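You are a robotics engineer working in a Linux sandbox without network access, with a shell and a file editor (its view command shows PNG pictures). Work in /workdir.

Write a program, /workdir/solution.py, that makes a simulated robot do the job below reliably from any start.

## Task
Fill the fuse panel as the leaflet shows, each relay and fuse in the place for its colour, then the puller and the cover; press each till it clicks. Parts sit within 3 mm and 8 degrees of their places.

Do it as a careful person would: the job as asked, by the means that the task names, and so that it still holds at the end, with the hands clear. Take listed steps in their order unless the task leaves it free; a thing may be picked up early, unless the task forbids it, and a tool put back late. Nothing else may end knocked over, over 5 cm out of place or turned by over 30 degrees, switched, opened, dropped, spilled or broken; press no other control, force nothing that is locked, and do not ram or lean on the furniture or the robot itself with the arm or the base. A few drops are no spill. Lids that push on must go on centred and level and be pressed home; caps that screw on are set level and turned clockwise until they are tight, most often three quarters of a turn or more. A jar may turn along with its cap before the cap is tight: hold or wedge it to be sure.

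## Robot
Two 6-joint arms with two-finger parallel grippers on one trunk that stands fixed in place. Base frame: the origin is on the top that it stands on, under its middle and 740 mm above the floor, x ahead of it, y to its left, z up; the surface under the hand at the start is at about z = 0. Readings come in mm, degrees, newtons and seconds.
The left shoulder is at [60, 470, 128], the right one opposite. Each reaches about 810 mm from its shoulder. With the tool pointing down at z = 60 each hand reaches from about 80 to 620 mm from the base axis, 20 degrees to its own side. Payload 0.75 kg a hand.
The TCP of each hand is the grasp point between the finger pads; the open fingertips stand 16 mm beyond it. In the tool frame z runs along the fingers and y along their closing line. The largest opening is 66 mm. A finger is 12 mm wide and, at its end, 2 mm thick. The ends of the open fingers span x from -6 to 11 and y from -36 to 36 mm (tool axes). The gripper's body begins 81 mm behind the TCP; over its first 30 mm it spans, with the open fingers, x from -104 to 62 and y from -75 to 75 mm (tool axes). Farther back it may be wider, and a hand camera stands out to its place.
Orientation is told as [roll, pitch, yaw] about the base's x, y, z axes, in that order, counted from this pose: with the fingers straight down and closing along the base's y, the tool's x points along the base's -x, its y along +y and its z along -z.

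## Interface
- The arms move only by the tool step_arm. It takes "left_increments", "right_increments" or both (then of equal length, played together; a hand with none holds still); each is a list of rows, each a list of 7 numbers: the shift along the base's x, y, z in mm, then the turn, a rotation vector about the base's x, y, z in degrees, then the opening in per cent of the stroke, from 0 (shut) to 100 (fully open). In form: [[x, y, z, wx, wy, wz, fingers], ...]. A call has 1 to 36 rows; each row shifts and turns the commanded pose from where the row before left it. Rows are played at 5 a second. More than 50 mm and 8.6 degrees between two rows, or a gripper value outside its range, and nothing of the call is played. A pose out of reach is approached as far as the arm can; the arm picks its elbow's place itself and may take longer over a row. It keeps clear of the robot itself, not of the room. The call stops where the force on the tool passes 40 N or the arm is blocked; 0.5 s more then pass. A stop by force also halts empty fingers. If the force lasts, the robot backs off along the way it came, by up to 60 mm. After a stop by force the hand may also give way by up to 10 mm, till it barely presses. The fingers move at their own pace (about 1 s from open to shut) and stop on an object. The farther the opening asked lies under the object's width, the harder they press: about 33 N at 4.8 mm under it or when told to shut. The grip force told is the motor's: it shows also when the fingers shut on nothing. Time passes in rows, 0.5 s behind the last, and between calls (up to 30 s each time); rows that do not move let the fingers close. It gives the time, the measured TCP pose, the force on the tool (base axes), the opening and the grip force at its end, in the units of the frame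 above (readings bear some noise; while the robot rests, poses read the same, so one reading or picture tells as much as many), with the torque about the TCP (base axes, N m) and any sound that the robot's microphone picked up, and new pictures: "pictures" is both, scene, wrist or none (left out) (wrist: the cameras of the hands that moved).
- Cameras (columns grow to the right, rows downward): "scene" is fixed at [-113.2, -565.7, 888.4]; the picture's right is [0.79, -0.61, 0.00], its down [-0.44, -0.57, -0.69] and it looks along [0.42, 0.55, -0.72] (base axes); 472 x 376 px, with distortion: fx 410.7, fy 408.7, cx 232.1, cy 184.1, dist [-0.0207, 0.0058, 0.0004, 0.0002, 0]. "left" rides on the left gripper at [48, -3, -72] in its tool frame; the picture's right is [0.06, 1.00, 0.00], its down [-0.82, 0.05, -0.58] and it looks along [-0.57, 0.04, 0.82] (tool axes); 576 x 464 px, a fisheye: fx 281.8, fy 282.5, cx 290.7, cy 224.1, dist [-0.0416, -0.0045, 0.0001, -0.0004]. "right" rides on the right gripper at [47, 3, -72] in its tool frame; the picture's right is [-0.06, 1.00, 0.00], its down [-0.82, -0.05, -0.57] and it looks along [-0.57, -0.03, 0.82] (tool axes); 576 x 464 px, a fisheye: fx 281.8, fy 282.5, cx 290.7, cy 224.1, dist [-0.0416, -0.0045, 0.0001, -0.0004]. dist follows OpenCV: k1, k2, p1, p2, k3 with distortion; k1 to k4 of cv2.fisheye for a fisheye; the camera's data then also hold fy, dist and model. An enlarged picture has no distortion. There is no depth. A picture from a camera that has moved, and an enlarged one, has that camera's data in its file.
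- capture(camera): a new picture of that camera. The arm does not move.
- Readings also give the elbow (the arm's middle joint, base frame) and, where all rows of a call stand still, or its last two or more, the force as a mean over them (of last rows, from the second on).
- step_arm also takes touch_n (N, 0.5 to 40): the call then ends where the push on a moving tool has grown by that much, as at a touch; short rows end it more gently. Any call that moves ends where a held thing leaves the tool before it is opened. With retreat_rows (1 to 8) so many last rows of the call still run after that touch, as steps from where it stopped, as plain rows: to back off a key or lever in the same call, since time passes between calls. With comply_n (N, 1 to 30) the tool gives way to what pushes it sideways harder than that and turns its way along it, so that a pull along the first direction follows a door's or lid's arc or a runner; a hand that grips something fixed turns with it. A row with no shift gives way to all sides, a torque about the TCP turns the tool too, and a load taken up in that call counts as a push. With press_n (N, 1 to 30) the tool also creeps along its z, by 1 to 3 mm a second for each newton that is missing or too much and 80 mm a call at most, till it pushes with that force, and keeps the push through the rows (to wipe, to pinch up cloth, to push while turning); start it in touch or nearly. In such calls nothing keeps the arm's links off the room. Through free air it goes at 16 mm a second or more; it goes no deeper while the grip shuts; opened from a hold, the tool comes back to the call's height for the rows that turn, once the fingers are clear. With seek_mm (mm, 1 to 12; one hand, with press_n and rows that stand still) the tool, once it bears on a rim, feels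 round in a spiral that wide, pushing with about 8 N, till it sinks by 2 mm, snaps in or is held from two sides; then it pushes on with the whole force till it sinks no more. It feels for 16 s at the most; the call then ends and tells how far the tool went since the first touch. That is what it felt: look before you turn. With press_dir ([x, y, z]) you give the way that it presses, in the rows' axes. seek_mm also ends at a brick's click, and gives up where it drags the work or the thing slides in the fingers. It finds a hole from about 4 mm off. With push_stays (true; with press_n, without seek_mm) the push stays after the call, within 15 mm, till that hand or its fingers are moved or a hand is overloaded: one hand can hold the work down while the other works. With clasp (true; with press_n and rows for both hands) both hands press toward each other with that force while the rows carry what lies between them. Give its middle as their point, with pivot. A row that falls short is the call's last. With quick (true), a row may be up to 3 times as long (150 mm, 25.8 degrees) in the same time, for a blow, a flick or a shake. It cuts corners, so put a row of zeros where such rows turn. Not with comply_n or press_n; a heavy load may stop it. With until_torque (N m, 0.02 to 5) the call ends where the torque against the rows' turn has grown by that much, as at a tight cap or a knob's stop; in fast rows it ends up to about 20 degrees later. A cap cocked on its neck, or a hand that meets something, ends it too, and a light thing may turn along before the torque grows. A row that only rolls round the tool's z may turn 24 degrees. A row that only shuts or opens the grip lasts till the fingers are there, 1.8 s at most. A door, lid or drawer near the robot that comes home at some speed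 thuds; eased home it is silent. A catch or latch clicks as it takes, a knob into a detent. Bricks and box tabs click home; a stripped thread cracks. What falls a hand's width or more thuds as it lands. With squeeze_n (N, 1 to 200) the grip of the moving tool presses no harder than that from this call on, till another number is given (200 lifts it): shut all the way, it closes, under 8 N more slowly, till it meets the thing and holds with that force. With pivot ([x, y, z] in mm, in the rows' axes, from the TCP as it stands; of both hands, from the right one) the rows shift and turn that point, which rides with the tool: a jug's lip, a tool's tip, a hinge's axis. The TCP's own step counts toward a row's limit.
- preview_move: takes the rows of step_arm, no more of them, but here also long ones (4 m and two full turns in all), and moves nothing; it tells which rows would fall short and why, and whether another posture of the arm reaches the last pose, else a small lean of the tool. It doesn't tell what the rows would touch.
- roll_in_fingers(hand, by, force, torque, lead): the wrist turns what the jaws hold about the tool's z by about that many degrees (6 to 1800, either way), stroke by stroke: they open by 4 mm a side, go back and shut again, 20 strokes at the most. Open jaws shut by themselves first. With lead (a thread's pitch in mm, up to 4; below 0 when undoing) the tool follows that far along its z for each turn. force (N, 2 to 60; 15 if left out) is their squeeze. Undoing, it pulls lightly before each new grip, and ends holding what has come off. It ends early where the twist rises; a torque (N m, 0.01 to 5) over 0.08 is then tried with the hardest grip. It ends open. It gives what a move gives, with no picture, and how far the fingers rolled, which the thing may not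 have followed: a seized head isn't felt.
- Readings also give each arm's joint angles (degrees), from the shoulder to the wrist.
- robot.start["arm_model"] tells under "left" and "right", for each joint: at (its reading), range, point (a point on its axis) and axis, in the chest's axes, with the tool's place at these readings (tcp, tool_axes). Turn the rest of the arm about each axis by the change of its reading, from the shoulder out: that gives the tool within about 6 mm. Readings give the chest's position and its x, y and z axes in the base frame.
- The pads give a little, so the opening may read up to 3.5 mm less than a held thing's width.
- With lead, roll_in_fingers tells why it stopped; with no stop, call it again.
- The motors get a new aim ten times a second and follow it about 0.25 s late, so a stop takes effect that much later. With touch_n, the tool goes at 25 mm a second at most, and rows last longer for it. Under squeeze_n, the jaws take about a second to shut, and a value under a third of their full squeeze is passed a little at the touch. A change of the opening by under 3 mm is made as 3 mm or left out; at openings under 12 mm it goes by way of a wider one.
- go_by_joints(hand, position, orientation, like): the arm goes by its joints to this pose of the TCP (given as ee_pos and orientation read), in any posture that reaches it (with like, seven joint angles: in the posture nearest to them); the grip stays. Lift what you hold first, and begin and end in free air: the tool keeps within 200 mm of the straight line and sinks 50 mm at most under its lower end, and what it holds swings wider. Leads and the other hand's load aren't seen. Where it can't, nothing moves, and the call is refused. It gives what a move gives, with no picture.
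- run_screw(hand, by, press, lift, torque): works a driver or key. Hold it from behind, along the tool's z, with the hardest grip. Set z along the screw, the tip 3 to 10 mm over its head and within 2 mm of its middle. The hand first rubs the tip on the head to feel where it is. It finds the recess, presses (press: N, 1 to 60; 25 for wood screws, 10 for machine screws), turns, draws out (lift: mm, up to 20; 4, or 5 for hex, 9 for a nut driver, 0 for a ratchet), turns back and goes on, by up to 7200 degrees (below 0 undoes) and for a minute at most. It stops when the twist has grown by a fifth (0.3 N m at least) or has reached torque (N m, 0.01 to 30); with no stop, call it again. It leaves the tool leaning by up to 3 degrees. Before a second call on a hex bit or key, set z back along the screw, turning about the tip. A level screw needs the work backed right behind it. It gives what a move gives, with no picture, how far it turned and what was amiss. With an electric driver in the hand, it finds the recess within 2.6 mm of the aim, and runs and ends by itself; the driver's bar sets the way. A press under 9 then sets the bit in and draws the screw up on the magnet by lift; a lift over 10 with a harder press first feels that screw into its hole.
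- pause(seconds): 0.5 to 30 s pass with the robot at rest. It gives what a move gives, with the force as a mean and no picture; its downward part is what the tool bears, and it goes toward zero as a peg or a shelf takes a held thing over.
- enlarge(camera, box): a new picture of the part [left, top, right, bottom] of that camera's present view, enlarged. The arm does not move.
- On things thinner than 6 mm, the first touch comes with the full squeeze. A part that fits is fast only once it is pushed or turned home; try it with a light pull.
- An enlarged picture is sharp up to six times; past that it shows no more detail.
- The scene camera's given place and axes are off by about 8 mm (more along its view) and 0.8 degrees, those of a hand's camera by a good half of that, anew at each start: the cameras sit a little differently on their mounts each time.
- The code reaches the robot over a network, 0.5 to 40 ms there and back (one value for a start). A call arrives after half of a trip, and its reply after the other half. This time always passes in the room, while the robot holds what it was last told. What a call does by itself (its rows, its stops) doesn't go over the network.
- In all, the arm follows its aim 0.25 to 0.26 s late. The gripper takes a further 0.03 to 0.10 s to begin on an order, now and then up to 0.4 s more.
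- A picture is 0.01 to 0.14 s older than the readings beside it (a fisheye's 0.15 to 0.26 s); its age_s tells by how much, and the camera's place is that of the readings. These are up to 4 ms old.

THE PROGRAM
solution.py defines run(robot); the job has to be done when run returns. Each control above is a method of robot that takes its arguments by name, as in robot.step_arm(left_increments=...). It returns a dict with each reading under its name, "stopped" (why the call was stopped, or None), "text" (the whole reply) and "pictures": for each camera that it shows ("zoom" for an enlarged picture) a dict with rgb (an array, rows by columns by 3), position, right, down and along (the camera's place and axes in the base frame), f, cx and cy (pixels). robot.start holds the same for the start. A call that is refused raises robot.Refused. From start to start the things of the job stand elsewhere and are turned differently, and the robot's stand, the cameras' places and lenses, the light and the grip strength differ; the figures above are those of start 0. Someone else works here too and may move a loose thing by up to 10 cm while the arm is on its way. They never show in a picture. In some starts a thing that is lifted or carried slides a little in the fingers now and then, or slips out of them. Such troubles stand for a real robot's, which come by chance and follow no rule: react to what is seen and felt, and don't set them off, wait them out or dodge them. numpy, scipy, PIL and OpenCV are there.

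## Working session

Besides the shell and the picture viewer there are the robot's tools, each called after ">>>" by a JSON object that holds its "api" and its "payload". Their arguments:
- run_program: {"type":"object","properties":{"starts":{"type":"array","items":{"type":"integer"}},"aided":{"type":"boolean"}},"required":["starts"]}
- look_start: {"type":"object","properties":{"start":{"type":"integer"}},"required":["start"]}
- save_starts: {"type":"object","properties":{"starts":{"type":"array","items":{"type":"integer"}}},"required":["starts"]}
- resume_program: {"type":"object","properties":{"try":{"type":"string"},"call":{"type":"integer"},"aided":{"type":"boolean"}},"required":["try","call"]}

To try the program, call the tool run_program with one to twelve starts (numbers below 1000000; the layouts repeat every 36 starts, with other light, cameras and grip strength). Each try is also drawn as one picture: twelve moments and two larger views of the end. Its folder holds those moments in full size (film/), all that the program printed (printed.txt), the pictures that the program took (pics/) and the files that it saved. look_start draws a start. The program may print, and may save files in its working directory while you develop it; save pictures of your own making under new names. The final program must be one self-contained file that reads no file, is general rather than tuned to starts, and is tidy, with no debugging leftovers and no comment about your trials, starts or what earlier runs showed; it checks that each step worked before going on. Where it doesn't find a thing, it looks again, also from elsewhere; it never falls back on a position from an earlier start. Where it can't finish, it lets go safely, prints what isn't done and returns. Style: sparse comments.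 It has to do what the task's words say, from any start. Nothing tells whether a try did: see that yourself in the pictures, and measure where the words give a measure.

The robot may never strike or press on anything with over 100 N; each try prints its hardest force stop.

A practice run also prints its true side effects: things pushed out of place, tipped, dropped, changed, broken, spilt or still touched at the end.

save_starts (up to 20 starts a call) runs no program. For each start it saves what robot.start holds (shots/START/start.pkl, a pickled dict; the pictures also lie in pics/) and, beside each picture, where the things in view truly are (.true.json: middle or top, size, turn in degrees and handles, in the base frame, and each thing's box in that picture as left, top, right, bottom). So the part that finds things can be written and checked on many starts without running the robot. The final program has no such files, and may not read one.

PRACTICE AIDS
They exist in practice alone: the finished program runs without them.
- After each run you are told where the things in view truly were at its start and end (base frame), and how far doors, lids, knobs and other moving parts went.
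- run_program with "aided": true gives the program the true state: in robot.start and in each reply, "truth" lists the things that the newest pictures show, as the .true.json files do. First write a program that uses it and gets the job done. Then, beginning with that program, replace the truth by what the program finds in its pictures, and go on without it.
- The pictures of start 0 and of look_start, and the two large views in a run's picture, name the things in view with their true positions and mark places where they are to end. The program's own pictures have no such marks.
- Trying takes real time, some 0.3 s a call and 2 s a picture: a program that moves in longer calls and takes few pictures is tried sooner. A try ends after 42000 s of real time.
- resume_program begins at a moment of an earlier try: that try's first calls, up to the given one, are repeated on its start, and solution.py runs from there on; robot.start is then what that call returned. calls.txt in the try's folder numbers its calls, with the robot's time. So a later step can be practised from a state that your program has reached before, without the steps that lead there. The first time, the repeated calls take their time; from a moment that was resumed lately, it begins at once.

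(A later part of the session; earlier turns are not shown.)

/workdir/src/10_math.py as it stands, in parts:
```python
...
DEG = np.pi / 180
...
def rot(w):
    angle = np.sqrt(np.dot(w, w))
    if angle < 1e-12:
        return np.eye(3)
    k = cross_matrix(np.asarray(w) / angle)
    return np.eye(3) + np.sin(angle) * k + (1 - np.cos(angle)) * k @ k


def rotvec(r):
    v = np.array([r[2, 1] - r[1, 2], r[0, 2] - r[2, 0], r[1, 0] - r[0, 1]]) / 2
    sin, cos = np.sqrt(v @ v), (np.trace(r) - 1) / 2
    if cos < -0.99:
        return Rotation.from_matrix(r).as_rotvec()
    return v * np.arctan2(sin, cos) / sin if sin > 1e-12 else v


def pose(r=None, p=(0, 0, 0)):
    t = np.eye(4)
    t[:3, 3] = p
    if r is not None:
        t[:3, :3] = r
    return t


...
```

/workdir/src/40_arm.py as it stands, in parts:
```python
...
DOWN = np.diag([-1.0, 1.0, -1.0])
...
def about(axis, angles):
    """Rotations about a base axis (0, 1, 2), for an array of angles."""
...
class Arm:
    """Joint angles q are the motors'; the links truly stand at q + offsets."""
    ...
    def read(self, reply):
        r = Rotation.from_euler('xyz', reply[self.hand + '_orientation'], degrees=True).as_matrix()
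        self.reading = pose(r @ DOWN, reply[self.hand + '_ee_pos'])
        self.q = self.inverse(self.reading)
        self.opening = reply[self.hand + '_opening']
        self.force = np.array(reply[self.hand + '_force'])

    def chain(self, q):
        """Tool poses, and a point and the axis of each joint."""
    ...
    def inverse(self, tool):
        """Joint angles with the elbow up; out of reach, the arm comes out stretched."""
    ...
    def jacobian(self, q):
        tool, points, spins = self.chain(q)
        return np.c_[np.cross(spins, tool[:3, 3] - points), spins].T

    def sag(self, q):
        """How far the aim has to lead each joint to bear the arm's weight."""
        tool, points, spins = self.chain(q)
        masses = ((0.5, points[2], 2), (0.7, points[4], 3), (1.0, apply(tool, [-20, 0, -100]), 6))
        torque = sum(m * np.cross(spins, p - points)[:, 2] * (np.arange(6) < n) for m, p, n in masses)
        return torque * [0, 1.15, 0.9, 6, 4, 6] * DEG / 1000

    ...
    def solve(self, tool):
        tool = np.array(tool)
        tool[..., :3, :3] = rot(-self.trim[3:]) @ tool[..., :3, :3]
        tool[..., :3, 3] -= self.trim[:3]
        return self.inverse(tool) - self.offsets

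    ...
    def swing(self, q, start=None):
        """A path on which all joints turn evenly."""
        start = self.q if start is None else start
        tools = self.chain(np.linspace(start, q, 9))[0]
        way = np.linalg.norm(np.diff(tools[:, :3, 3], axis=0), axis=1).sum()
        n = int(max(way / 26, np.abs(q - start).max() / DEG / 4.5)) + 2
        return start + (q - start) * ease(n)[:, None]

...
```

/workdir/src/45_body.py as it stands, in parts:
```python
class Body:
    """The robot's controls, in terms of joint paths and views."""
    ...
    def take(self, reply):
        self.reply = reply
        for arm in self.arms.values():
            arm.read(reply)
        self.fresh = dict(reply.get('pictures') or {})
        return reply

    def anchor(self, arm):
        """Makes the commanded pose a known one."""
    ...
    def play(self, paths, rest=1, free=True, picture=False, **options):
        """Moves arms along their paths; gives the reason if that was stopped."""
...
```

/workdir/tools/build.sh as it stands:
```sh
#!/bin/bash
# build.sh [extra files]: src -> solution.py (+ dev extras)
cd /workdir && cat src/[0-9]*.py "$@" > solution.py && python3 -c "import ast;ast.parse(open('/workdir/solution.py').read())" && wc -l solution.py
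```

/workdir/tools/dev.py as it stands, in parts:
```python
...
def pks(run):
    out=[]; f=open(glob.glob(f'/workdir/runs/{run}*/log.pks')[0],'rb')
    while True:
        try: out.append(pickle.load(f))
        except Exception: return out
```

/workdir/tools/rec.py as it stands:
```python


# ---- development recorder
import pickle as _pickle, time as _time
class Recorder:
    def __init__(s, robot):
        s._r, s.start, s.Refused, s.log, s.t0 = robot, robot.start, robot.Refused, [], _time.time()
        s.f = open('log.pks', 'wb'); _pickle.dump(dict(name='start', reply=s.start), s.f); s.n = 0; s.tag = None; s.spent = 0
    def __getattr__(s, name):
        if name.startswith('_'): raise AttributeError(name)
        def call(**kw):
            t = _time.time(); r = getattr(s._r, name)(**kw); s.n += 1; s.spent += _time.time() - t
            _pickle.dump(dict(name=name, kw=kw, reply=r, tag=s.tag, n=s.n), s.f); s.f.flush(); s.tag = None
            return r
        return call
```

>>> {"api": "run_program", "payload": {"starts": [11,12]}}

```text
start 11: the program ran to its end; ended at 107 s after 79 calls; force stops 0; side effects: none; picture: runs/008_start11/film.png
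truly, at the start (base frame, mm): cube relay middle [392.0, -224.0, 14.0], turned 59.0 degrees; cube relay middle [479.0, 39.0, 14.0], turned 70.0 degrees; cube relay middle [355.0, -305.0, 14.0], turned 65.0 degrees; slim relay middle [471.0, -199.0, 8.0], turned 89.0 degrees; slim relay middle [189.0, 120.0, 8.0], turned -173.0 degrees; maxi fuse middle [195.0, 209.0, 4.0], turned -98.0 degrees; maxi fuse middle [101.0, 270.0, 4.0], turned -107.0 degrees; maxi fuse middle [343.0, 183.0, 10.0], turned -109.0 degrees; maxi fuse middle [460.0, 105.0, 4.0], turned -143.0 degrees; maxi fuse middle [427.0, 32.0, 4.0], turned 88.0 degrees; maxi fuse middle [189.0, -39.0, 4.0], turned -105.0 degrees; maxi fuse middle [170.0, 47.0, 4.0], turned 178.0 degrees; maxi fuse middle [340.0, 161.0, 10.0], turned 89.0 degrees; fuse puller middle [326.0, -192.0, 25.0], turned -86.0 degrees; panel cover middle [366.0, 430.0, 38.0], turned -158.0 degrees; spare fuse middle [325.0, 218.0, 21.0], turned -90.0 degrees
truly, at the end (base frame, mm): cube relay middle [392.0, -224.0, 14.0], turned 59.0 degrees; cube relay middle [479.0, 39.0, 14.0], turned 70.0 degrees; cube relay middle [355.0, -305.0, 14.0], turned 65.0 degrees; slim relay middle [471.0, -199.0, 8.0], turned 89.0 degrees; slim relay middle [189.0, 120.0, 8.0], turned -173.0 degrees; maxi fuse middle [195.0, 209.0, 4.0], turned -98.0 degrees; maxi fuse middle [101.0, 270.0, 4.0], turned -107.0 degrees; maxi fuse middle [343.0, 183.0, 10.0], turned -109.0 degrees; maxi fuse middle [460.0, 105.0, 4.0], turned -143.0 degrees; maxi fuse middle [427.0, 32.0, 4.0], turned 88.0 degrees; maxi fuse middle [189.0, -39.0, 4.0], turned -105.0 degrees; maxi fuse middle [170.0, 47.0, 4.0], turned 178.0 degrees; maxi fuse middle [340.0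, 161.0, 10.0], turned 89.0 degrees; fuse puller middle [326.0, -192.0, 25.0], turned -86.0 degrees; panel cover middle [366.0, 430.0, 38.0], turned -158.0 degrees; spare fuse middle [325.0, 218.0, 21.0], turned -90.0 degrees
clock: 0.8 [-0.01 -0.    0.01  0.12  0.29 -0.09]
clock: 1.5 [ 0.   -0.06  0.09  0.   -0.03  0.  ]
None
None
None
None
[ 2.    0.46  1.39  1.28 -1.    1.87  1.32  0.82 -1.    0.64  0.61  0.46] down [-0.9  0.1  0.4] [0.23 0.64 0.33 0.1  0.09 0.16]
[ 2.92  2.    0.76  2.01 -1.    0.95  0.47  0.42 -1.    0.58  0.71  0.94] down [0.  0.8 1.5] [0.31 0.62 0.37 0.02 0.12 0.19]
[ 0.44  0.59  1.43  0.2  -1.    1.65  0.69  3.68 -1.    0.58  2.14  1.98] down [-0.3 -0.6  2.7] [0.27 0.79 0.25 0.   0.08 0.11]
[ 2.08  2.25  1.49  1.23 -1.    0.75  1.35  1.67 -1.    0.8   1.12  1.27] down [-0.5  0.4 -0.1] [0.32 0.71 0.36 0.02 0.02 0.16]
[ 2.4   1.56  2.12  1.92 -1.    1.57  2.41  0.59 -1.    0.57  0.31  1.69] down [ 0.3 -0.5  3.3] [0.22 0.72 0.28 0.07 0.03 0.15]
[ 1.95  2.09  1.47  1.54 -1.    1.35  0.9   1.29 -1.    0.85  1.86  1.03] down [ 0.4 -0.7 -0.2] [0.23 0.61 0.47 0.12 0.11 0.05]
79 64.64479875564575

start 12: the program ran to its end; ended at 109 s after 79 calls; force stops 0; side effects: none; picture: runs/008_start12/film.png
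truly, at the start (base frame, mm): cube relay middle [467.0, -66.0, 14.0], turned 124.0 degrees; cube relay middle [420.0, -160.0, 14.0], turned -90.0 degrees; cube relay middle [139.0, -22.0, 14.0], turned 132.0 degrees; slim relay middle [175.0, 77.0, 8.0], turned -45.0 degrees; slim relay middle [125.0, -95.0, 8.0], turned 70.0 degrees; maxi fuse middle [399.0, -49.0, 4.0], turned 173.0 degrees; maxi fuse middle [260.0, 128.0, 7.0], turned 90.0 degrees; maxi fuse middle [422.0, 68.0, 4.0], turned 119.0 degrees; maxi fuse middle [498.0, 326.0, 4.0], turned 104.0 degrees; maxi fuse middle [469.0, 150.0, 4.0], turned 47.0 degrees; maxi fuse middle [66.0, 102.0, 4.0], turned -136.0 degrees; maxi fuse middle [306.0, 129.0, 4.0], turned -7.0 degrees; maxi fuse middle [219.0, -53.0, 4.0], turned 99.0 degrees; fuse puller middle [317.0, -264.0, 25.0], turned -75.0 degrees; panel cover middle [256.0, 390.0, 38.0], turned -113.0 degrees; relay carrier middle [256.0, -253.0, 8.0], turned -75.0 degrees
truly, at the end (base frame, mm): cube relay middle [467.0, -66.0, 14.0], turned 124.0 degrees; cube relay middle [420.0, -160.0, 14.0], turned -90.0 degrees; cube relay middle [139.0, -22.0, 14.0], turned 132.0 degrees; slim relay middle [175.0, 77.0, 8.0], turned -45.0 degrees; slim relay middle [125.0, -95.0, 8.0], turned 70.0 degrees; maxi fuse middle [399.0, -49.0, 4.0], turned 173.0 degrees; maxi fuse middle [260.0, 128.0, 7.0], turned 90.0 degrees; maxi fuse middle [422.0, 68.0, 4.0], turned 119.0 degrees; maxi fuse middle [498.0, 326.0, 4.0], turned 104.0 degrees; maxi fuse middle [469.0, 150.0, 4.0], turned 47.0 degrees; maxi fuse middle [66.0, 102.0, 4.0], turned -136.0 degrees; maxi fuse middle [306.0, 129.0, 4.0], turned -7.0 degrees; maxi fuse middle [219.0, -53.0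, 4.0], turned 99.0 degrees; fuse puller middle [317.0, -264.0, 25.0], turned -75.0 degrees; panel cover middle [256.0, 390.0, 38.0], turned -113.0 degrees; spare fuse middle [325.0, 168.0, 21.0], turned -90.0 degrees
clock: 0.8 [ 0.06 -0.01  0.02 -0.08  0.06  0.04]
clock: 1.5 [ 0.01 -0.01  0.04 -0.05  0.19 -0.  ]
None
None
None
None
[ 2.36  0.58  1.89  1.77 -1.    0.57  1.06  1.14 -1.    1.47  1.24  1.81] down [-0.8  0.1 -0.9] [0.22 0.64 0.41 0.05 0.05 0.13]
[ 0.58  0.27  1.93  1.44 -1.    1.24  2.76  0.96 -1.    0.33  1.53  0.75] down [-0.6 -0.1  1. ] [0.21 0.8  0.19 0.   0.   0.  ]
[ 4.31  0.7   0.82  0.93 -1.    3.3   1.21  0.74 -1.    1.31  0.8   2.19] down [ 0.4 -1.8  3.5] [0.33 0.69 0.47 0.04 0.17 0.05]
[ 2.18  1.29  1.49  1.61 -1.    1.14  1.28  0.73 -1.    1.71  1.28  1.16] down [ 1.6 -1.9  2.2] [0.23 0.58 0.66 0.   0.21 0.1 ]
[ 1.93  3.65  1.17  0.55 -1.    1.47  0.97  1.1  -1.    1.14  0.68  2.59] down [ 0.3 -1.3  1.8] [0.32 0.56 0.4  0.09 0.12 0.35]
[ 2.2   2.03  1.67  0.93 -1.    1.75  0.95  1.64 -1.    1.23  1.15  1.44] down [-1.  -0.2 -0.1] [0.27 0.79 0.21 0.12 0.   0.09]
79 71.9513053894043
```

```bash
cd /workdir
cat > /tmp/t.py <<'EOF'
exec(open('/workdir/tools/dev.py').read())
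L=pks('008_start12'); a=Arm(L[0]['reply'],'left'); prev=None
for e in L[1:48]:
    r=e['reply']; a.read(r)
    if e['name']=='go_by_joints':
        if e['kw']['hand']=='left': T=pose(Rotation.from_euler('xyz',e['kw']['orientation'],degrees=True).as_matrix()@DOWN,e['kw']['position'])
    else:
        rows=e['kw'].get('left_increments',[])
        for w in rows: T=pose(rot(np.array(w[3:6])*DEG)@T[:3,:3],T[:3,3]+w[:3])
        aim=a.inverse(T)
        if prev is not None and e['n']>6: print(e['n'],'%2d'%len(rows),'daim',' '.join('%6.2f'%v for v in (aim-prev[0])/DEG),'| dq',' '.join('%6.2f'%v for v in (a.q-prev[1])/DEG),'| lead',' '.join('%5.2f'%v for v in (aim-a.q-a.sag(a.q))/DEG))
        prev=aim,a.q
EOF
python3 /tmp/t.py
```

```text
7 13 daim -20.64 -27.31  44.38  -6.74 -18.22 -42.11 | dq -20.59 -25.83  42.69  -6.55 -17.88 -41.50 | lead -0.25 -0.66  0.36 -0.17  0.09 -0.33
8 23 daim  17.66   3.59  28.51   9.48 -34.59  91.42 | dq  17.00   2.51  28.46   9.30 -34.29  90.47 | lead  0.41  0.46  0.41  0.07 -0.14  0.63
9  2 daim   0.10   0.19   0.06   0.23  -0.22   0.29 | dq   0.05   0.26   0.05   0.23  -0.27   0.48 | lead  0.46  0.39  0.42  0.07 -0.08  0.44
10  2 daim   0.05  -0.92  -0.00  -0.00  -0.00  -0.00 | dq   0.25   0.03   0.10   0.00  -0.13   0.35 | lead  0.25 -0.55  0.32  0.07  0.04  0.09
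11  2 daim  -0.61  -0.09  -0.58   0.00   0.14  -0.67 | dq   0.01  -0.04   0.04  -0.06   0.13   0.03 | lead -0.37 -0.61 -0.29  0.13  0.05 -0.61
12  2 daim  -0.10  -0.44   1.13   0.00   0.00   0.00 | dq  -0.09  -0.34   0.42  -0.00  -0.08  -0.19 | lead -0.37 -0.71  0.42  0.13  0.13 -0.42
13  2 daim   0.00  -0.10   0.10  -0.00  -0.00  -0.00 | dq  -0.14  -0.16   0.17   0.03   0.08  -0.15 | lead -0.23 -0.66  0.35  0.10  0.04 -0.27
14  2 daim   0.62   1.11  -0.71  -0.00  -0.00   0.60 | dq  -0.03  -0.02   0.02   0.13   0.07  -0.07 | lead  0.41  0.47 -0.37 -0.04 -0.03  0.40
15  2 daim  -0.00  -1.37   0.97   0.05   0.01  -0.00 | dq   0.11  -0.04   0.07   0.00  -0.04   0.21 | lead  0.30 -0.87  0.52  0.01  0.02  0.19
16  2 daim  -0.66  -0.20   0.17   0.00  -0.00  -0.68 | dq   0.01  -0.18   0.00  -0.00   0.18  -0.09 | lead -0.37 -0.89  0.69  0.01 -0.16 -0.40
17  2 daim  -0.14  -0.02   0.17   0.00  -0.07   0.00 | dq  -0.31  -0.06   0.28  -0.03  -0.01  -0.30 | lead -0.20 -0.86  0.58  0.05 -0.23 -0.11
18  6 daim  -0.00   2.50   1.96   0.00  -3.12  -0.00 | dq  -0.05   1.22   2.07  -0.07  -3.16  -0.03 | lead -0.15  0.43  0.45  0.11 -0.19 -0.08
19  3 daim   0.00  -3.16  -4.18  -0.00   5.32   0.00 | dq   0.01  -1.86  -3.37   0.16   5.07  -0.03 | lead -0.17 -0.87 -0.35 -0.05  0.07 -0.05
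20 21 daim  -5.87   3.53  -1.05  -0.03  -1.73 -84.85 | dq  -5.88   2.16  -0.87  -0.07  -2.02 -84.77 | lead -0.15  0.51 -0.54 -0.16  0.32 -0.13
21  2 daim   0.00   0.10  -0.19  -0.21   0.45  -0.00 | dq   0.00  -0.03   0.04  -0.10   0.03  -0.07 | lead -0.16  0.64 -0.77 -0.27  0.75 -0.07
22  2 daim   0.00   0.13  -0.23   0.00   0.33  -0.00 | dq  -0.05   0.31  -0.41  -0.04   1.00  -0.04 | lead -0.11  0.46 -0.59 -0.23  0.07 -0.03
23  2 daim   0.46  -1.41   1.05   0.00  -0.55   0.00 | dq  -0.00  -0.09   0.08   0.01  -0.21  -0.21 | lead  0.36 -0.86  0.39 -0.24 -0.27  0.18
24  2 daim  -0.61  -0.02   0.18  -0.00  -0.16  -0.02 | dq  -0.16  -0.25   0.27   0.01  -0.24   0.04 | lead -0.09 -0.63  0.30 -0.25 -0.19  0.12
25  2 daim  -0.00   1.32  -0.97  -0.00   0.00  -0.00 | dq  -0.05   0.03  -0.06  -0.02  -0.50  -0.04 | lead -0.04  0.66 -0.61 -0.22  0.32  0.16
26  2 daim   0.46   0.20  -0.02  -0.00   0.53  -0.00 | dq   0.01   0.37  -0.18  -0.10   0.84   0.04 | lead  0.41  0.49 -0.46 -0.13  0.01  0.12
27  2 daim   0.11   0.10  -0.06  -0.01   0.12  -0.00 | dq   0.11   0.15  -0.08   0.00  -0.07   0.01 | lead  0.41  0.44 -0.44 -0.14  0.20  0.11
28  2 daim   0.00  -1.12   0.76   0.00  -0.00   0.00 | dq   0.02   0.02  -0.02  -0.02   0.45   0.03 | lead  0.39 -0.70  0.34 -0.12 -0.25  0.08
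29  2 daim  -0.45  -0.07   0.04  -0.01  -0.23   0.00 | dq  -0.01  -0.03   0.02   0.01  -0.21  -0.02 | lead -0.05 -0.74  0.36 -0.14 -0.27  0.10
30  6 daim  -0.00   2.33   1.94  -0.00  -3.08   0.01 | dq  -0.02   0.73   2.35  -0.12  -3.58  -0.07 | lead -0.03  0.85 -0.05 -0.02  0.24  0.18
31  3 daim   0.00  -3.41  -3.76  -0.05   5.03  -0.03 | dq   0.04  -1.61  -3.82  -0.04   5.57   0.03 | lead -0.07 -0.95  0.02 -0.02 -0.30  0.11
32 13 daim  -3.20  15.38 -19.47   0.31   5.02 -45.56 | dq  -3.14  13.91 -18.75   0.48   4.66 -45.26 | lead -0.13  0.68 -0.70 -0.20 -0.00 -0.19
33  2 daim  -0.06   0.04  -0.73  -0.18   0.30  -0.30 | dq  -0.02   0.02  -0.62  -0.33   0.04  -0.46 | lead -0.18  0.70 -0.81 -0.05  0.26 -0.03
34  2 daim  -0.04  -0.01  -0.11   0.08   0.26  -0.08 | dq  -0.01   0.03  -0.07   0.00   0.04  -0.01 | lead -0.21  0.66 -0.85  0.03  0.47 -0.10
35  2 daim  -0.03   0.00  -0.03   0.15   0.22  -0.01 | dq  -0.15  -0.01  -0.16   0.30   0.50  -0.30 | lead -0.09  0.67 -0.72 -0.12  0.18  0.20
36  2 daim   0.43  -2.03   0.87  -0.00   0.00  -0.15 | dq   0.05  -0.58   0.16   0.00  -0.12   0.05 | lead  0.30 -0.79 -0.01 -0.12  0.31 -0.00
37  2 daim   0.00   1.57   0.31   0.00   0.12  -0.00 | dq  -0.06   0.22   0.22  -0.02   0.41  -0.06 | lead  0.36  0.57  0.08 -0.10  0.01  0.05
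38  2 daim   0.08  -1.46   0.09   0.00  -0.31  -0.00 | dq   0.02  -0.22   0.28   0.02  -0.38  -0.08 | lead  0.42 -0.67 -0.11 -0.12  0.08  0.13
39  2 daim  -1.08   1.37  -0.77  -0.00  -0.03  -0.62 | dq  -0.47  -0.03  -0.06   0.04  -0.01  -0.48 | lead -0.19  0.73 -0.83 -0.16  0.05 -0.01
40  2 daim  -0.10   0.16  -0.11   0.02  -0.01  -0.00 | dq  -0.05   0.15  -0.18  -0.00   0.02  -0.05 | lead -0.24  0.73 -0.77 -0.14  0.02  0.05
41  2 daim  -0.05   0.00   0.72  -0.00   0.00  -0.00 | dq   0.02   0.05   0.40  -0.09  -0.49   0.03 | lead -0.31  0.68 -0.45 -0.05  0.52  0.01
42  6 daim  -0.00   0.80   2.19  -0.00  -3.22  -0.01 | dq  -0.07   0.77   1.55   0.02  -2.63   0.02 | lead -0.24  0.71  0.18 -0.07 -0.07 -0.02
43  3 daim   0.00  -2.55  -4.85  -0.00   5.41   0.01 | dq  -0.01  -0.94  -4.35   0.07   5.64  -0.01 | lead -0.23 -0.90 -0.32 -0.14 -0.30  0.00
44 12 daim   1.04   5.38  -3.73  -0.32  -0.67 -43.18 | dq   0.35   3.91  -3.55  -0.16  -1.11 -42.83 | lead  0.45  0.60 -0.51 -0.24  0.11 -0.35
45  2 daim   0.03   0.11  -0.19  -0.00   1.11  -0.35 | dq   0.05   0.26  -0.36  -0.04   1.22  -0.75 | lead  0.43  0.46 -0.34 -0.19 -0.02  0.04
46  2 daim   0.00  -1.39   0.95   0.00  -0.41   0.25 | dq   0.01  -0.02   0.09   0.09  -0.11   0.00 | lead  0.42 -0.91  0.52 -0.28 -0.31  0.29
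47  2 daim  -0.66  -0.13   0.08   0.00  -0.36   0.39 | dq  -0.18  -0.01   0.03  -0.07  -0.43   0.33 | lead -0.06 -1.03  0.57 -0.21 -0.24  0.36
```

```bash
cd /workdir && cat > exp/e2.py <<'EOF'

def run(robot):
    robot=Recorder(robot); b=Body(robot); a=b.arms['left']; np.set_printoptions(precision=2,suppress=True,linewidth=170)
    b.anchor(a)
    def tool(x,y,z,yaw=0,tilt=0): return pose(about(2,yaw*DEG)@about(1,tilt*DEG)@DOWN,(x,y,z))
    b.play({a:a.swing(a.solve(tool(300,120,200)))},rest=10)
    print(robot.preview_move(left_increments=[[1,0,0,0,0,0,100]])['text'])
    def fmt(v): return ' '.join('%5.2f'%x for x in v)
    def rowto(aim):
        A,B=a.chain(a.aim)[0],a.chain(aim)[0]; a.aim=aim
        b.take(robot.step_arm(left_increments=[[*(B[:3,3]-A[:3,3]),*(rotvec(B[:3,:3]@A[:3,:3].T)/DEG),100]]+[[0]*6+[100]]*2))
    def jointto(aim):
        T=a.chain(aim)[0]; d=aim/DEG; a.aim=aim
        b.take(robot.go_by_joints(hand='left',position=T[:3,3].tolist(),orientation=Rotation.from_matrix(T[:3,:3]@DOWN).as_euler('xyz',degrees=True).tolist(),like=[-d[0],d[1]-11.31,0,d[2]+11.31,-d[3],d[4],-d[5]]))
    for go in (rowto,jointto):
        for j,steps in ((4,[.15]*7+[-.15]*7),(3,[.15]*6+[-.15]*6),(1,[.3,.3,.3,-.3,-.3,-.3,-.3,-.3,-.3,.9])):
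            a0,q0=a.aim.copy(),a.q.copy(); out=[]
            for s in steps:
                go(a.aim+np.eye(6)[j]*s*DEG); out.append(np.r_[(a.aim-a0)[j],a.q-q0]/DEG)
            out=np.array(out); print(go.__name__,j,'clock',b.reply['clock']); print(' aim',fmt(out[:,0]))
            for k in range(6):
                if np.abs(out[:,k+1]).max()>.08: print(' q%d '%k,fmt(out[:,k+1]))
EOF
tools/build.sh tools/rec.py exp/e2.py
```

```text
637 solution.py
```

>>> {"api": "run_program", "payload": {"starts": [12]}}

```text
start 12: the program ran to its end; ended at 72 s after 75 calls; force stops 0; side effects: none; picture: runs/009_start12/film.png
truly, at the start (base frame, mm): cube relay middle [467.0, -66.0, 14.0], turned 124.0 degrees; cube relay middle [420.0, -160.0, 14.0], turned -90.0 degrees; cube relay middle [139.0, -22.0, 14.0], turned 132.0 degrees; slim relay middle [175.0, 77.0, 8.0], turned -45.0 degrees; slim relay middle [125.0, -95.0, 8.0], turned 70.0 degrees; maxi fuse middle [399.0, -49.0, 4.0], turned 173.0 degrees; maxi fuse middle [260.0, 128.0, 7.0], turned 90.0 degrees; maxi fuse middle [422.0, 68.0, 4.0], turned 119.0 degrees; maxi fuse middle [498.0, 326.0, 4.0], turned 104.0 degrees; maxi fuse middle [469.0, 150.0, 4.0], turned 47.0 degrees; maxi fuse middle [66.0, 102.0, 4.0], turned -136.0 degrees; maxi fuse middle [306.0, 129.0, 4.0], turned -7.0 degrees; maxi fuse middle [219.0, -53.0, 4.0], turned 99.0 degrees; fuse puller middle [317.0, -264.0, 25.0], turned -75.0 degrees; panel cover middle [256.0, 390.0, 38.0], turned -113.0 degrees; relay carrier middle [256.0, -253.0, 8.0], turned -75.0 degrees
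truly, at the end (base frame, mm): cube relay middle [467.0, -66.0, 14.0], turned 124.0 degrees; cube relay middle [420.0, -160.0, 14.0], turned -90.0 degrees; cube relay middle [139.0, -22.0, 14.0], turned 132.0 degrees; slim relay middle [175.0, 77.0, 8.0], turned -45.0 degrees; slim relay middle [125.0, -95.0, 8.0], turned 70.0 degrees; maxi fuse middle [399.0, -49.0, 4.0], turned 173.0 degrees; maxi fuse middle [260.0, 128.0, 7.0], turned 90.0 degrees; maxi fuse middle [422.0, 68.0, 4.0], turned 119.0 degrees; maxi fuse middle [498.0, 326.0, 4.0], turned 104.0 degrees; maxi fuse middle [469.0, 150.0, 4.0], turned 47.0 degrees; maxi fuse middle [66.0, 102.0, 4.0], turned -136.0 degrees; maxi fuse middle [306.0, 129.0, 4.0], turned -7.0 degrees; maxi fuse middle [219.0, -53.0, 4.0], turned 99.0 degrees; fuse puller middle [317.0, -264.0, 25.0], turned -75.0 degrees; panel cover middle [256.0, 390.0, 38.0], turned -113.0 degrees; spare fuse middle [325.0, 168.0, 21.0], turned -90.0 degrees
 0.05  0.12  0.12  0.14
 q2  -0.04  0.35  0.48  0.55  0.65  0.65  0.56  0.56  0.61  0.61  0.56  0.47  0.47  0.44
 q3  -0.03 -0.05 -0.02 -0.02  0.30  0.30  0.12  0.12  0.17  0.17  0.17  0.17  0.17  0.17
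 q4   0.11 -0.14 -0.06 -0.11  0.37  0.37  0.64  0.64  0.34  0.34  0.35  0.02  0.02  0.03
 q5   0.01  0.03  0.02 -0.05 -0.50 -0.50 -0.28 -0.28 -0.29 -0.19 -0.21 -0.21 -0.21 -0.21
rowto 3 clock 34.2
 aim  0.15  0.30  0.45  0.60  0.75  0.90  0.75  0.60  0.45  0.30  0.15  0.00
 q2   0.08  0.08  0.08  0.13  0.13  0.11  0.15  0.15  0.05  0.09  0.12  0.16
 q3   0.05  0.05  0.05  0.64  0.64  0.64  0.64  0.64  0.30  0.30  0.19  0.19
 q4  -0.33 -0.33 -0.33 -0.38 -0.38 -0.37 -0.40 -0.40 -0.51 -0.54 -0.31 -0.34
rowto 1 clock 45.6
 aim  0.30  0.60  0.90  0.60  0.30  0.00 -0.30 -0.60 -0.90  0.00
 q1   0.05  0.44  0.55  0.58  0.60  0.63  0.62  0.36  0.29  0.26
 q2  -0.04 -0.02 -0.05 -0.01 -0.05 -0.10 -0.09 -0.01 -0.07 -0.07
 q3  -0.14 -0.16 -0.22 -0.19 -0.19 -0.22 -0.19 -0.30 -0.30 -0.22
 q4  -0.04  0.06 -0.11 -0.33  0.06 -0.15  0.08  0.10  0.22 -0.17
jointto 4 clock 55.9
 aim  0.15  0.30  0.45  0.60  0.75  0.90  1.05  0.90  0.75  0.60  0.45  0.30  0.15  0.00
 q1  -0.01  0.02  0.03  0.03 -0.04 -0.03 -0.05 -0.05 -0.06 -0.09 -0.10 -0.09 -0.09 -0.09
 q2   0.03  0.08  0.08  0.08  0.19  0.17  0.20  0.20  0.19  0.23  0.23  0.21  0.19  0.17
 q3  -0.00 -0.03 -0.19 -0.19 -0.05 -0.05 -0.05 -0.05 -0.05 -0.05 -0.03 -0.03 -0.03 -0.03
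 q4  -0.02  0.03  0.50  0.50  0.85  0.86  0.85  0.85  0.86  0.85  0.37  0.38  0.40  0.42
 q5  -0.01 -0.02 -0.11 -0.11 -0.08 -0.07 -0.06 -0.06 -0.07 -0.08 -0.00 -0.01 -0.01 -0.01
jointto 3 clock 64.7
 aim  0.15  0.30  0.45  0.60  0.75  0.90  0.75  0.60  0.45  0.30  0.15  0.00
 q1   0.01  0.03  0.11  0.07  0.05  0.05  0.06  0.06  0.06  0.06  0.10  0.12
 q2  -0.02 -0.06 -0.19 -0.14 -0.11 -0.11 -0.13 -0.13 -0.13 -0.13 -0.14 -0.17
 q3  -0.00 -0.00  0.47  0.42  0.42  0.42  0.42  0.42  0.42  0.42  0.19  0.19
 q4   0.01  0.03 -0.11 -0.21 -0.22 -0.22 -0.21 -0.21 -0.21 -0.21 -0.21 -0.20
 q5  -0.09 -0.10  0.00  0.02  0.03  0.03  0.04  0.04  0.04  0.04  0.05  0.04
jointto 1 clock 72.2
 aim  0.30  0.60  0.90  0.60  0.30  0.00 -0.30 -0.60 -0.90  0.00
 q1  -0.09 -0.03  0.18  0.17  0.15  0.13  0.15 -0.07 -0.21 -0.20
 q2   0.12  0.02  0.02  0.09  0.11  0.14  0.11  0.21  0.05  0.07
 q3  -0.00 -0.14 -0.22 -0.20 -0.17 -0.19 -0.25 -0.25 -0.31 -0.25
 q4  -0.39 -0.38 -0.18 -0.00 -0.15 -0.02 -0.09 -0.33 -0.11 -0.42
 q5  -0.03 -0.03 -0.10 -0.12 -0.12 -0.10 -0.08 -0.08 -0.07 -0.09
```

```bash
cd /workdir && head -c 900 runs/009_start12/printed.txt; cat > /tmp/t.py <<'EOF'
exec(open('/workdir/tools/dev.py').read())
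L=pks('009_start12'); a=Arm(L[0]['reply'],'left'); prev=None
f=lambda v:' '.join('%5.2f'%x for x in v)
for e in L[1:42]:
    r=e['reply']
    if e['name']=='preview_move': continue
    a.read(r)
    if e['name']=='go_by_joints':
        T=pose(Rotation.from_euler('xyz',e['kw']['orientation'],degrees=True).as_matrix()@DOWN,e['kw']['position'])
    else:
        for w in e['kw'].get('left_increments',[]): T=pose(rot(np.array(w[3:6])*DEG)@T[:3,:3],T[:3,3]+w[:3])
    aim=a.inverse(T); J=a.jacobian(a.q); tau=-J.T@np.r_[np.array(r.get('left_mean force',r['left_force']))/1000,r['left_ft_torque']]
    if e['n']==2: a0=aim
    if e['n']>=2: print(e['n'],'aim',f((aim-a0)/DEG),'| q',f((a.q+a.sag(a.q)-a0)/DEG),'| tau',f(tau))
EOF
python3 /tmp/t.py
```

```text
every row is in reach
rowto 4 clock 20.6
 aim  0.15  0.30  0.45  0.60  0.75  0.90  1.05  0.90  0.75  0.60  0.45  0.30  0.15  0.00
 q0   0.01  0.03  0.01 -0.06 -0.39 -0.39 -0.39 -0.39 -0.39 -0.39 -0.41 -0.40 -0.40 -0.41
 q1   0.07  0.06  0.08  0.06 -0.02 -0.02  0.05  0.05  0.02  0.02  0.05  0.12  0.12  0.14
 q2  -0.04  0.35  0.48  0.55  0.65  0.65  0.56  0.56  0.61  0.61  0.56  0.47  0.47  0.44
 q3  -0.03 -0.05 -0.02 -0.02  0.30  0.30  0.12  0.12  0.17  0.17  0.17  0.17  0.17  0.17
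 q4   0.11 -0.14 -0.06 -0.11  0.37  0.37  0.64  0.64  0.34  0.34  0.35  0.02  0.02  0.03
 q5   0.01  0.03  0.02 -0.05 -0.50 -0.50 -0.28 -0.28 -0.29 -0.19 -0.21 -0.21 -0.21 -0.21
rowto 3 clock 34.2
 aim  0.15  0.30  0.45  0.60  0.75  0.90  0.75  0.60  0.45  0.30  0.15  0.00
 q2   0.08  0.08  0.08  0.13  0.13  0.11  0.15  0.15  0.05  0.09  0.12  0.16
 q3   0.05  0.05  0.05  0.64  0.64  0.64  0.64  0.64  0.30  0.32 aim  0.00  0.00  0.00  0.00  0.00  0.00 | q  0.37 -0.27 -0.61  0.04  0.37  0.14 | tau -0.10  0.87  0.75 -0.11  0.12 -0.08
4 aim  0.00  0.00  0.00 -0.00  0.15 -0.00 | q  0.38 -0.20 -0.66  0.01  0.48  0.15 | tau -0.21  0.99  1.00 -0.17  0.19 -0.04
5 aim  0.00  0.00  0.00 -0.00  0.30 -0.00 | q  0.39 -0.21 -0.26 -0.02  0.23  0.17 | tau -0.13  0.82  1.31 -0.12  0.50 -0.03
6 aim -0.00 -0.00  0.00  0.00  0.45 -0.00 | q  0.38 -0.19 -0.13  0.01  0.31  0.16 | tau -0.12  0.76  1.51 -0.15  0.66 -0.04
7 aim  0.00  0.00  0.00 -0.00  0.60 -0.00 | q  0.31 -0.21 -0.06  0.01  0.26  0.09 | tau -0.15  0.77  1.43 -0.14  0.61 -0.08
8 aim -0.00 -0.00  0.00  0.00  0.75 -0.00 | q -0.03 -0.29  0.04  0.34  0.74 -0.35 | tau -0.17  0.12 -0.32 -0.03 -0.25 -0.06
9 aim  0.00  0.00  0.00 -0.00  0.90  0.00 | q -0.03 -0.29  0.04  0.34  0.74 -0.35 | tau -0.17  0.14  0.12 -0.03  0.03 -0.05
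10 aim -0.00 -0.00  0.00 -0.00  1.05 -0.00 | q -0.02 -0.22 -0.05  0.15  1.02 -0.14 | tau -0.05 -0.14 -0.76 -0.03 -0.46  0.06
11 aim  0.00  0.00  0.00 -0.00  0.90  0.00 | q -0.02 -0.22 -0.05  0.15  1.02 -0.14 | tau -0.13 -0.03 -0.60 -0.09 -0.39  0.04
12 aim -0.00 -0.00  0.00 -0.00  0.75  0.00 | q -0.02 -0.25 -0.00  0.21  0.71 -0.15 | tau  0.01  0.16  0.32  0.04  0.07 -0.03
13 aim  0.00  0.00 -0.00 -0.00  0.60  0.00 | q -0.02 -0.25 -0.00  0.21  0.71 -0.05 | tau -0.12 -0.13 -0.60  0.01 -0.39 -0.03
14 aim -0.00 -0.00 -0.00  0.00  0.45  0.00 | q -0.04 -0.21 -0.05  0.21  0.73 -0.06 | tau -0.04 -0.20 -1.20 -0.00 -0.87 -0.08
15 aim  0.00  0.00  0.00 -0.00  0.30  0.00 | q -0.04 -0.15 -0.15  0.21  0.40 -0.06 | tau -0.06  0.05 -0.48  0.05 -0.46  0.02
16 aim  0.00  0.00 -0.00 -0.00  0.15  0.00 | q -0.04 -0.15 -0.15  0.21  0.40 -0.06 | tau -0.18 -0.00 -0.65 -0.08 -0.44 -0.06
17 aim  0.00  0.00 -0.00 -0.00  0.00  0.00 | q -0.04 -0.13 -0.17  0.21  0.40 -0.07 | tau  0.01 -0.34 -1.04  0.01 -0.58 -0.06
18 aim  0.00  0.00 -0.00  0.15  0.00  0.00 | q -0.08 -0.17 -0.09  0.26  0.08 -0.11 | tau  0.06  0.30  0.41  0.07  0.11 -0.00
19 aim  0.00  0.00 -0.00  0.30  0.00  0.00 | q -0.08 -0.17 -0.09  0.26  0.08 -0.11 | tau  0.21  0.29  0.42  0.13  0.10 -0.02
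20 aim  0.00  0.00 -0.00  0.45  0.00  0.00 | q -0.08 -0.17 -0.09  0.26  0.08 -0.11 | tau  0.06 -0.08 -0.14  0.10 -0.10  0.05
21 aim  0.00  0.00 -0.00  0.60  0.00  0.00 | q -0.05 -0.20 -0.04  0.85  0.03 -0.11 | tau -0.10 -0.17 -0.50 -0.01 -0.25 -0.03
22 aim  0.00  0.00 -0.00  0.75  0.00  0.00 | q -0.05 -0.20 -0.04  0.85  0.03 -0.11 | tau -0.03 -0.09 -0.47  0.06 -0.30 -0.04
23 aim  0.00  0.00 -0.00  0.90  0.00 -0.00 | q -0.06 -0.18 -0.06  0.85  0.03 -0.11 | tau  0.06 -0.03 -0.16  0.02 -0.07 -0.04
24 aim  0.00  0.00 -0.00  0.75  0.00  0.00 | q -0.05 -0.20 -0.02  0.85  0.01 -0.11 | tau -0.15  0.03 -0.03 -0.04 -0.01  0.00
25 aim  0.00  0.00 -0.00  0.60  0.00  0.00 | q -0.05 -0.20 -0.02  0.85  0.01 -0.11 | tau  0.08  0.23  0.30  0.06  0.14 -0.05
26 aim  0.00  0.00 -0.00  0.45  0.00  0.00 | q -0.01 -0.12 -0.12  0.51 -0.11 -0.05 | tau -0.02  0.39  1.17 -0.04  0.60  0.06
27 aim  0.00  0.00 -0.00  0.30  0.00  0.00 | q -0.00 -0.13 -0.08  0.51 -0.14 -0.04 | tau  0.13  0.09  0.40 -0.00  0.20  0.01
28 aim  0.00  0.00 -0.00  0.15  0.00  0.00 | q -0.02 -0.20 -0.05  0.40  0.09 -0.06 | tau  0.01 -0.08 -0.59 -0.06 -0.35 -0.02
29 aim  0.00  0.00 -0.00  0.00  0.00  0.00 | q -0.03 -0.21 -0.01  0.40  0.07 -0.07 | tau  0.04  0.11  0.16 -0.06  0.07 -0.05
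30 aim  0.00  0.30 -0.00 -0.00  0.00  0.00 | q -0.07 -0.15 -0.05  0.26  0.02 -0.10 | tau -0.07  0.29 -0.29 -0.09 -0.34 -0.04
31 aim  0.00  0.60 -0.00  0.00  0.00  0.00 | q -0.07  0.23 -0.04  0.24  0.13 -0.10 | tau -0.09  0.27 -0.69 -0.08 -0.64 -0.01
32 aim  0.00  0.90 -0.00  0.00  0.00  0.00 | q -0.06  0.33 -0.06  0.18 -0.04 -0.08 | tau -0.01  0.75  0.26 -0.03 -0.15  0.01
33 aim  0.00  0.60  0.00  0.00  0.00 -0.00 | q -0.06  0.37 -0.02  0.21 -0.26 -0.09 | tau -0.08  0.08 -0.23  0.03 -0.26 -0.02
34 aim  0.00  0.30 -0.00 -0.00  0.00 -0.00 | q -0.05  0.39 -0.06  0.21  0.13 -0.08 | tau -0.08 -0.14  0.01 -0.01  0.15 -0.02
35 aim  0.00  0.00 -0.00  0.00  0.00 -0.00 | q -0.05  0.42 -0.11  0.18 -0.08 -0.07 | tau  0.07 -0.03  1.56  0.00  1.15  0.02
36 aim  0.00 -0.30 -0.00  0.00  0.00 -0.00 | q -0.06  0.40 -0.10  0.21  0.15 -0.09 | tau  0.02 -0.58  0.36  0.01  0.65  0.01
37 aim  0.00 -0.60  0.00 -0.00  0.00 -0.00 | q -0.03  0.15 -0.03  0.10  0.17 -0.06 | tau -0.03 -0.98  0.29 -0.07  0.71  0.01
38 aim -0.00 -0.90  0.00  0.00 -0.00 -0.00 | q -0.02  0.09 -0.08  0.10  0.29 -0.05 | tau -0.01 -1.28 -0.20 -0.05  0.61 -0.01
39 aim  0.00  0.00  0.00  0.00  0.00 -0.00 | q -0.07  0.05 -0.08  0.18 -0.10 -0.09 | tau  0.01  0.18  0.73  0.06  0.54 -0.00
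40 aim -0.00 -0.00  0.00  0.00  0.15 -0.00 | q -0.08  0.04 -0.05  0.18 -0.12 -0.11 | tau  0.10  0.30  0.98  0.06  0.61 -0.07
41 aim  0.00  0.00  0.00 -0.00  0.30 -0.00 | q -0.08  0.08  0.00  0.15 -0.07 -0.11 | tau -0.34  0.44  2.06 -0.13  1.31 -0.00
```

```bash
cd /workdir && cat > exp/e3.py <<'EOF'

def run(robot):
    robot=Recorder(robot); b=Body(robot); a=b.arms['left']; np.set_printoptions(precision=2,suppress=True,linewidth=170)
    b.anchor(a)
    def tool(x,y,z,yaw=0,tilt=0): return pose(about(2,yaw*DEG)@about(1,tilt*DEG)@DOWN,(x,y,z))
    b.play({a:a.swing(a.solve(tool(300,120,200)))},rest=1)
    for i in range(5): robot.pause(seconds=1)
    for i in range(5): robot.step_arm(left_increments=[[0]*6+[100]]*3)
    for i in range(8): robot.step_arm(left_increments=[[0.01,0,0,0,0,0,100]]+[[0]*6+[100]]*2)
    for i in range(16): robot.step_arm(left_increments=[[0.3,0,0,0,0,0,100]]+[[0]*6+[100]]*2)
    for i in range(16): robot.step_arm(left_increments=[[0,0,-.5,0,0,0,100]]+[[0]*6+[100]]*2)
    print(robot.start['pictures']['left']['position'],robot.start['pictures']['left']['right'].tolist())
EOF
tools/build.sh tools/rec.py exp/e3.py; sed -i 's/009_start12/010_start12/; s/L\[1:42\]/L[1:]/' /tmp/t.py
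```

```text
627 solution.py
```

>>> {"api": "run_program", "payload": {"starts": [12]}}

```text
start 12: the program ran to its end; ended at 62 s after 52 calls; force stops 0; side effects: none; picture: runs/010_start12/film.png
truly, at the start (base frame, mm): cube relay middle [467.0, -66.0, 14.0], turned 124.0 degrees; cube relay middle [420.0, -160.0, 14.0], turned -90.0 degrees; cube relay middle [139.0, -22.0, 14.0], turned 132.0 degrees; slim relay middle [175.0, 77.0, 8.0], turned -45.0 degrees; slim relay middle [125.0, -95.0, 8.0], turned 70.0 degrees; maxi fuse middle [399.0, -49.0, 4.0], turned 173.0 degrees; maxi fuse middle [260.0, 128.0, 7.0], turned 90.0 degrees; maxi fuse middle [422.0, 68.0, 4.0], turned 119.0 degrees; maxi fuse middle [498.0, 326.0, 4.0], turned 104.0 degrees; maxi fuse middle [469.0, 150.0, 4.0], turned 47.0 degrees; maxi fuse middle [66.0, 102.0, 4.0], turned -136.0 degrees; maxi fuse middle [306.0, 129.0, 4.0], turned -7.0 degrees; maxi fuse middle [219.0, -53.0, 4.0], turned 99.0 degrees; fuse puller middle [317.0, -264.0, 25.0], turned -75.0 degrees; panel cover middle [256.0, 390.0, 38.0], turned -113.0 degrees; relay carrier middle [256.0, -253.0, 8.0], turned -75.0 degrees
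truly, at the end (base frame, mm): cube relay middle [467.0, -66.0, 14.0], turned 124.0 degrees; cube relay middle [420.0, -160.0, 14.0], turned -90.0 degrees; cube relay middle [139.0, -22.0, 14.0], turned 132.0 degrees; slim relay middle [175.0, 77.0, 8.0], turned -45.0 degrees; slim relay middle [125.0, -95.0, 8.0], turned 70.0 degrees; maxi fuse middle [399.0, -49.0, 4.0], turned 173.0 degrees; maxi fuse middle [260.0, 128.0, 7.0], turned 90.0 degrees; maxi fuse middle [422.0, 68.0, 4.0], turned 119.0 degrees; maxi fuse middle [498.0, 326.0, 4.0], turned 104.0 degrees; maxi fuse middle [469.0, 150.0, 4.0], turned 47.0 degrees; maxi fuse middle [66.0, 102.0, 4.0], turned -136.0 degrees; maxi fuse middle [306.0, 129.0, 4.0], turned -7.0 degrees; maxi fuse middle [219.0, -53.0, 4.0], turned 99.0 degrees; fuse puller middle [317.0, -264.0, 25.0], turned -75.0 degrees; panel cover middle [256.0, 390.0, 38.0], turned -113.0 degrees; spare fuse middle [325.0, 168.0, 21.0], turned -90.0 degrees
[249.  193.1 378.8] [-0.0571, 0.9982, 0.0159]
```

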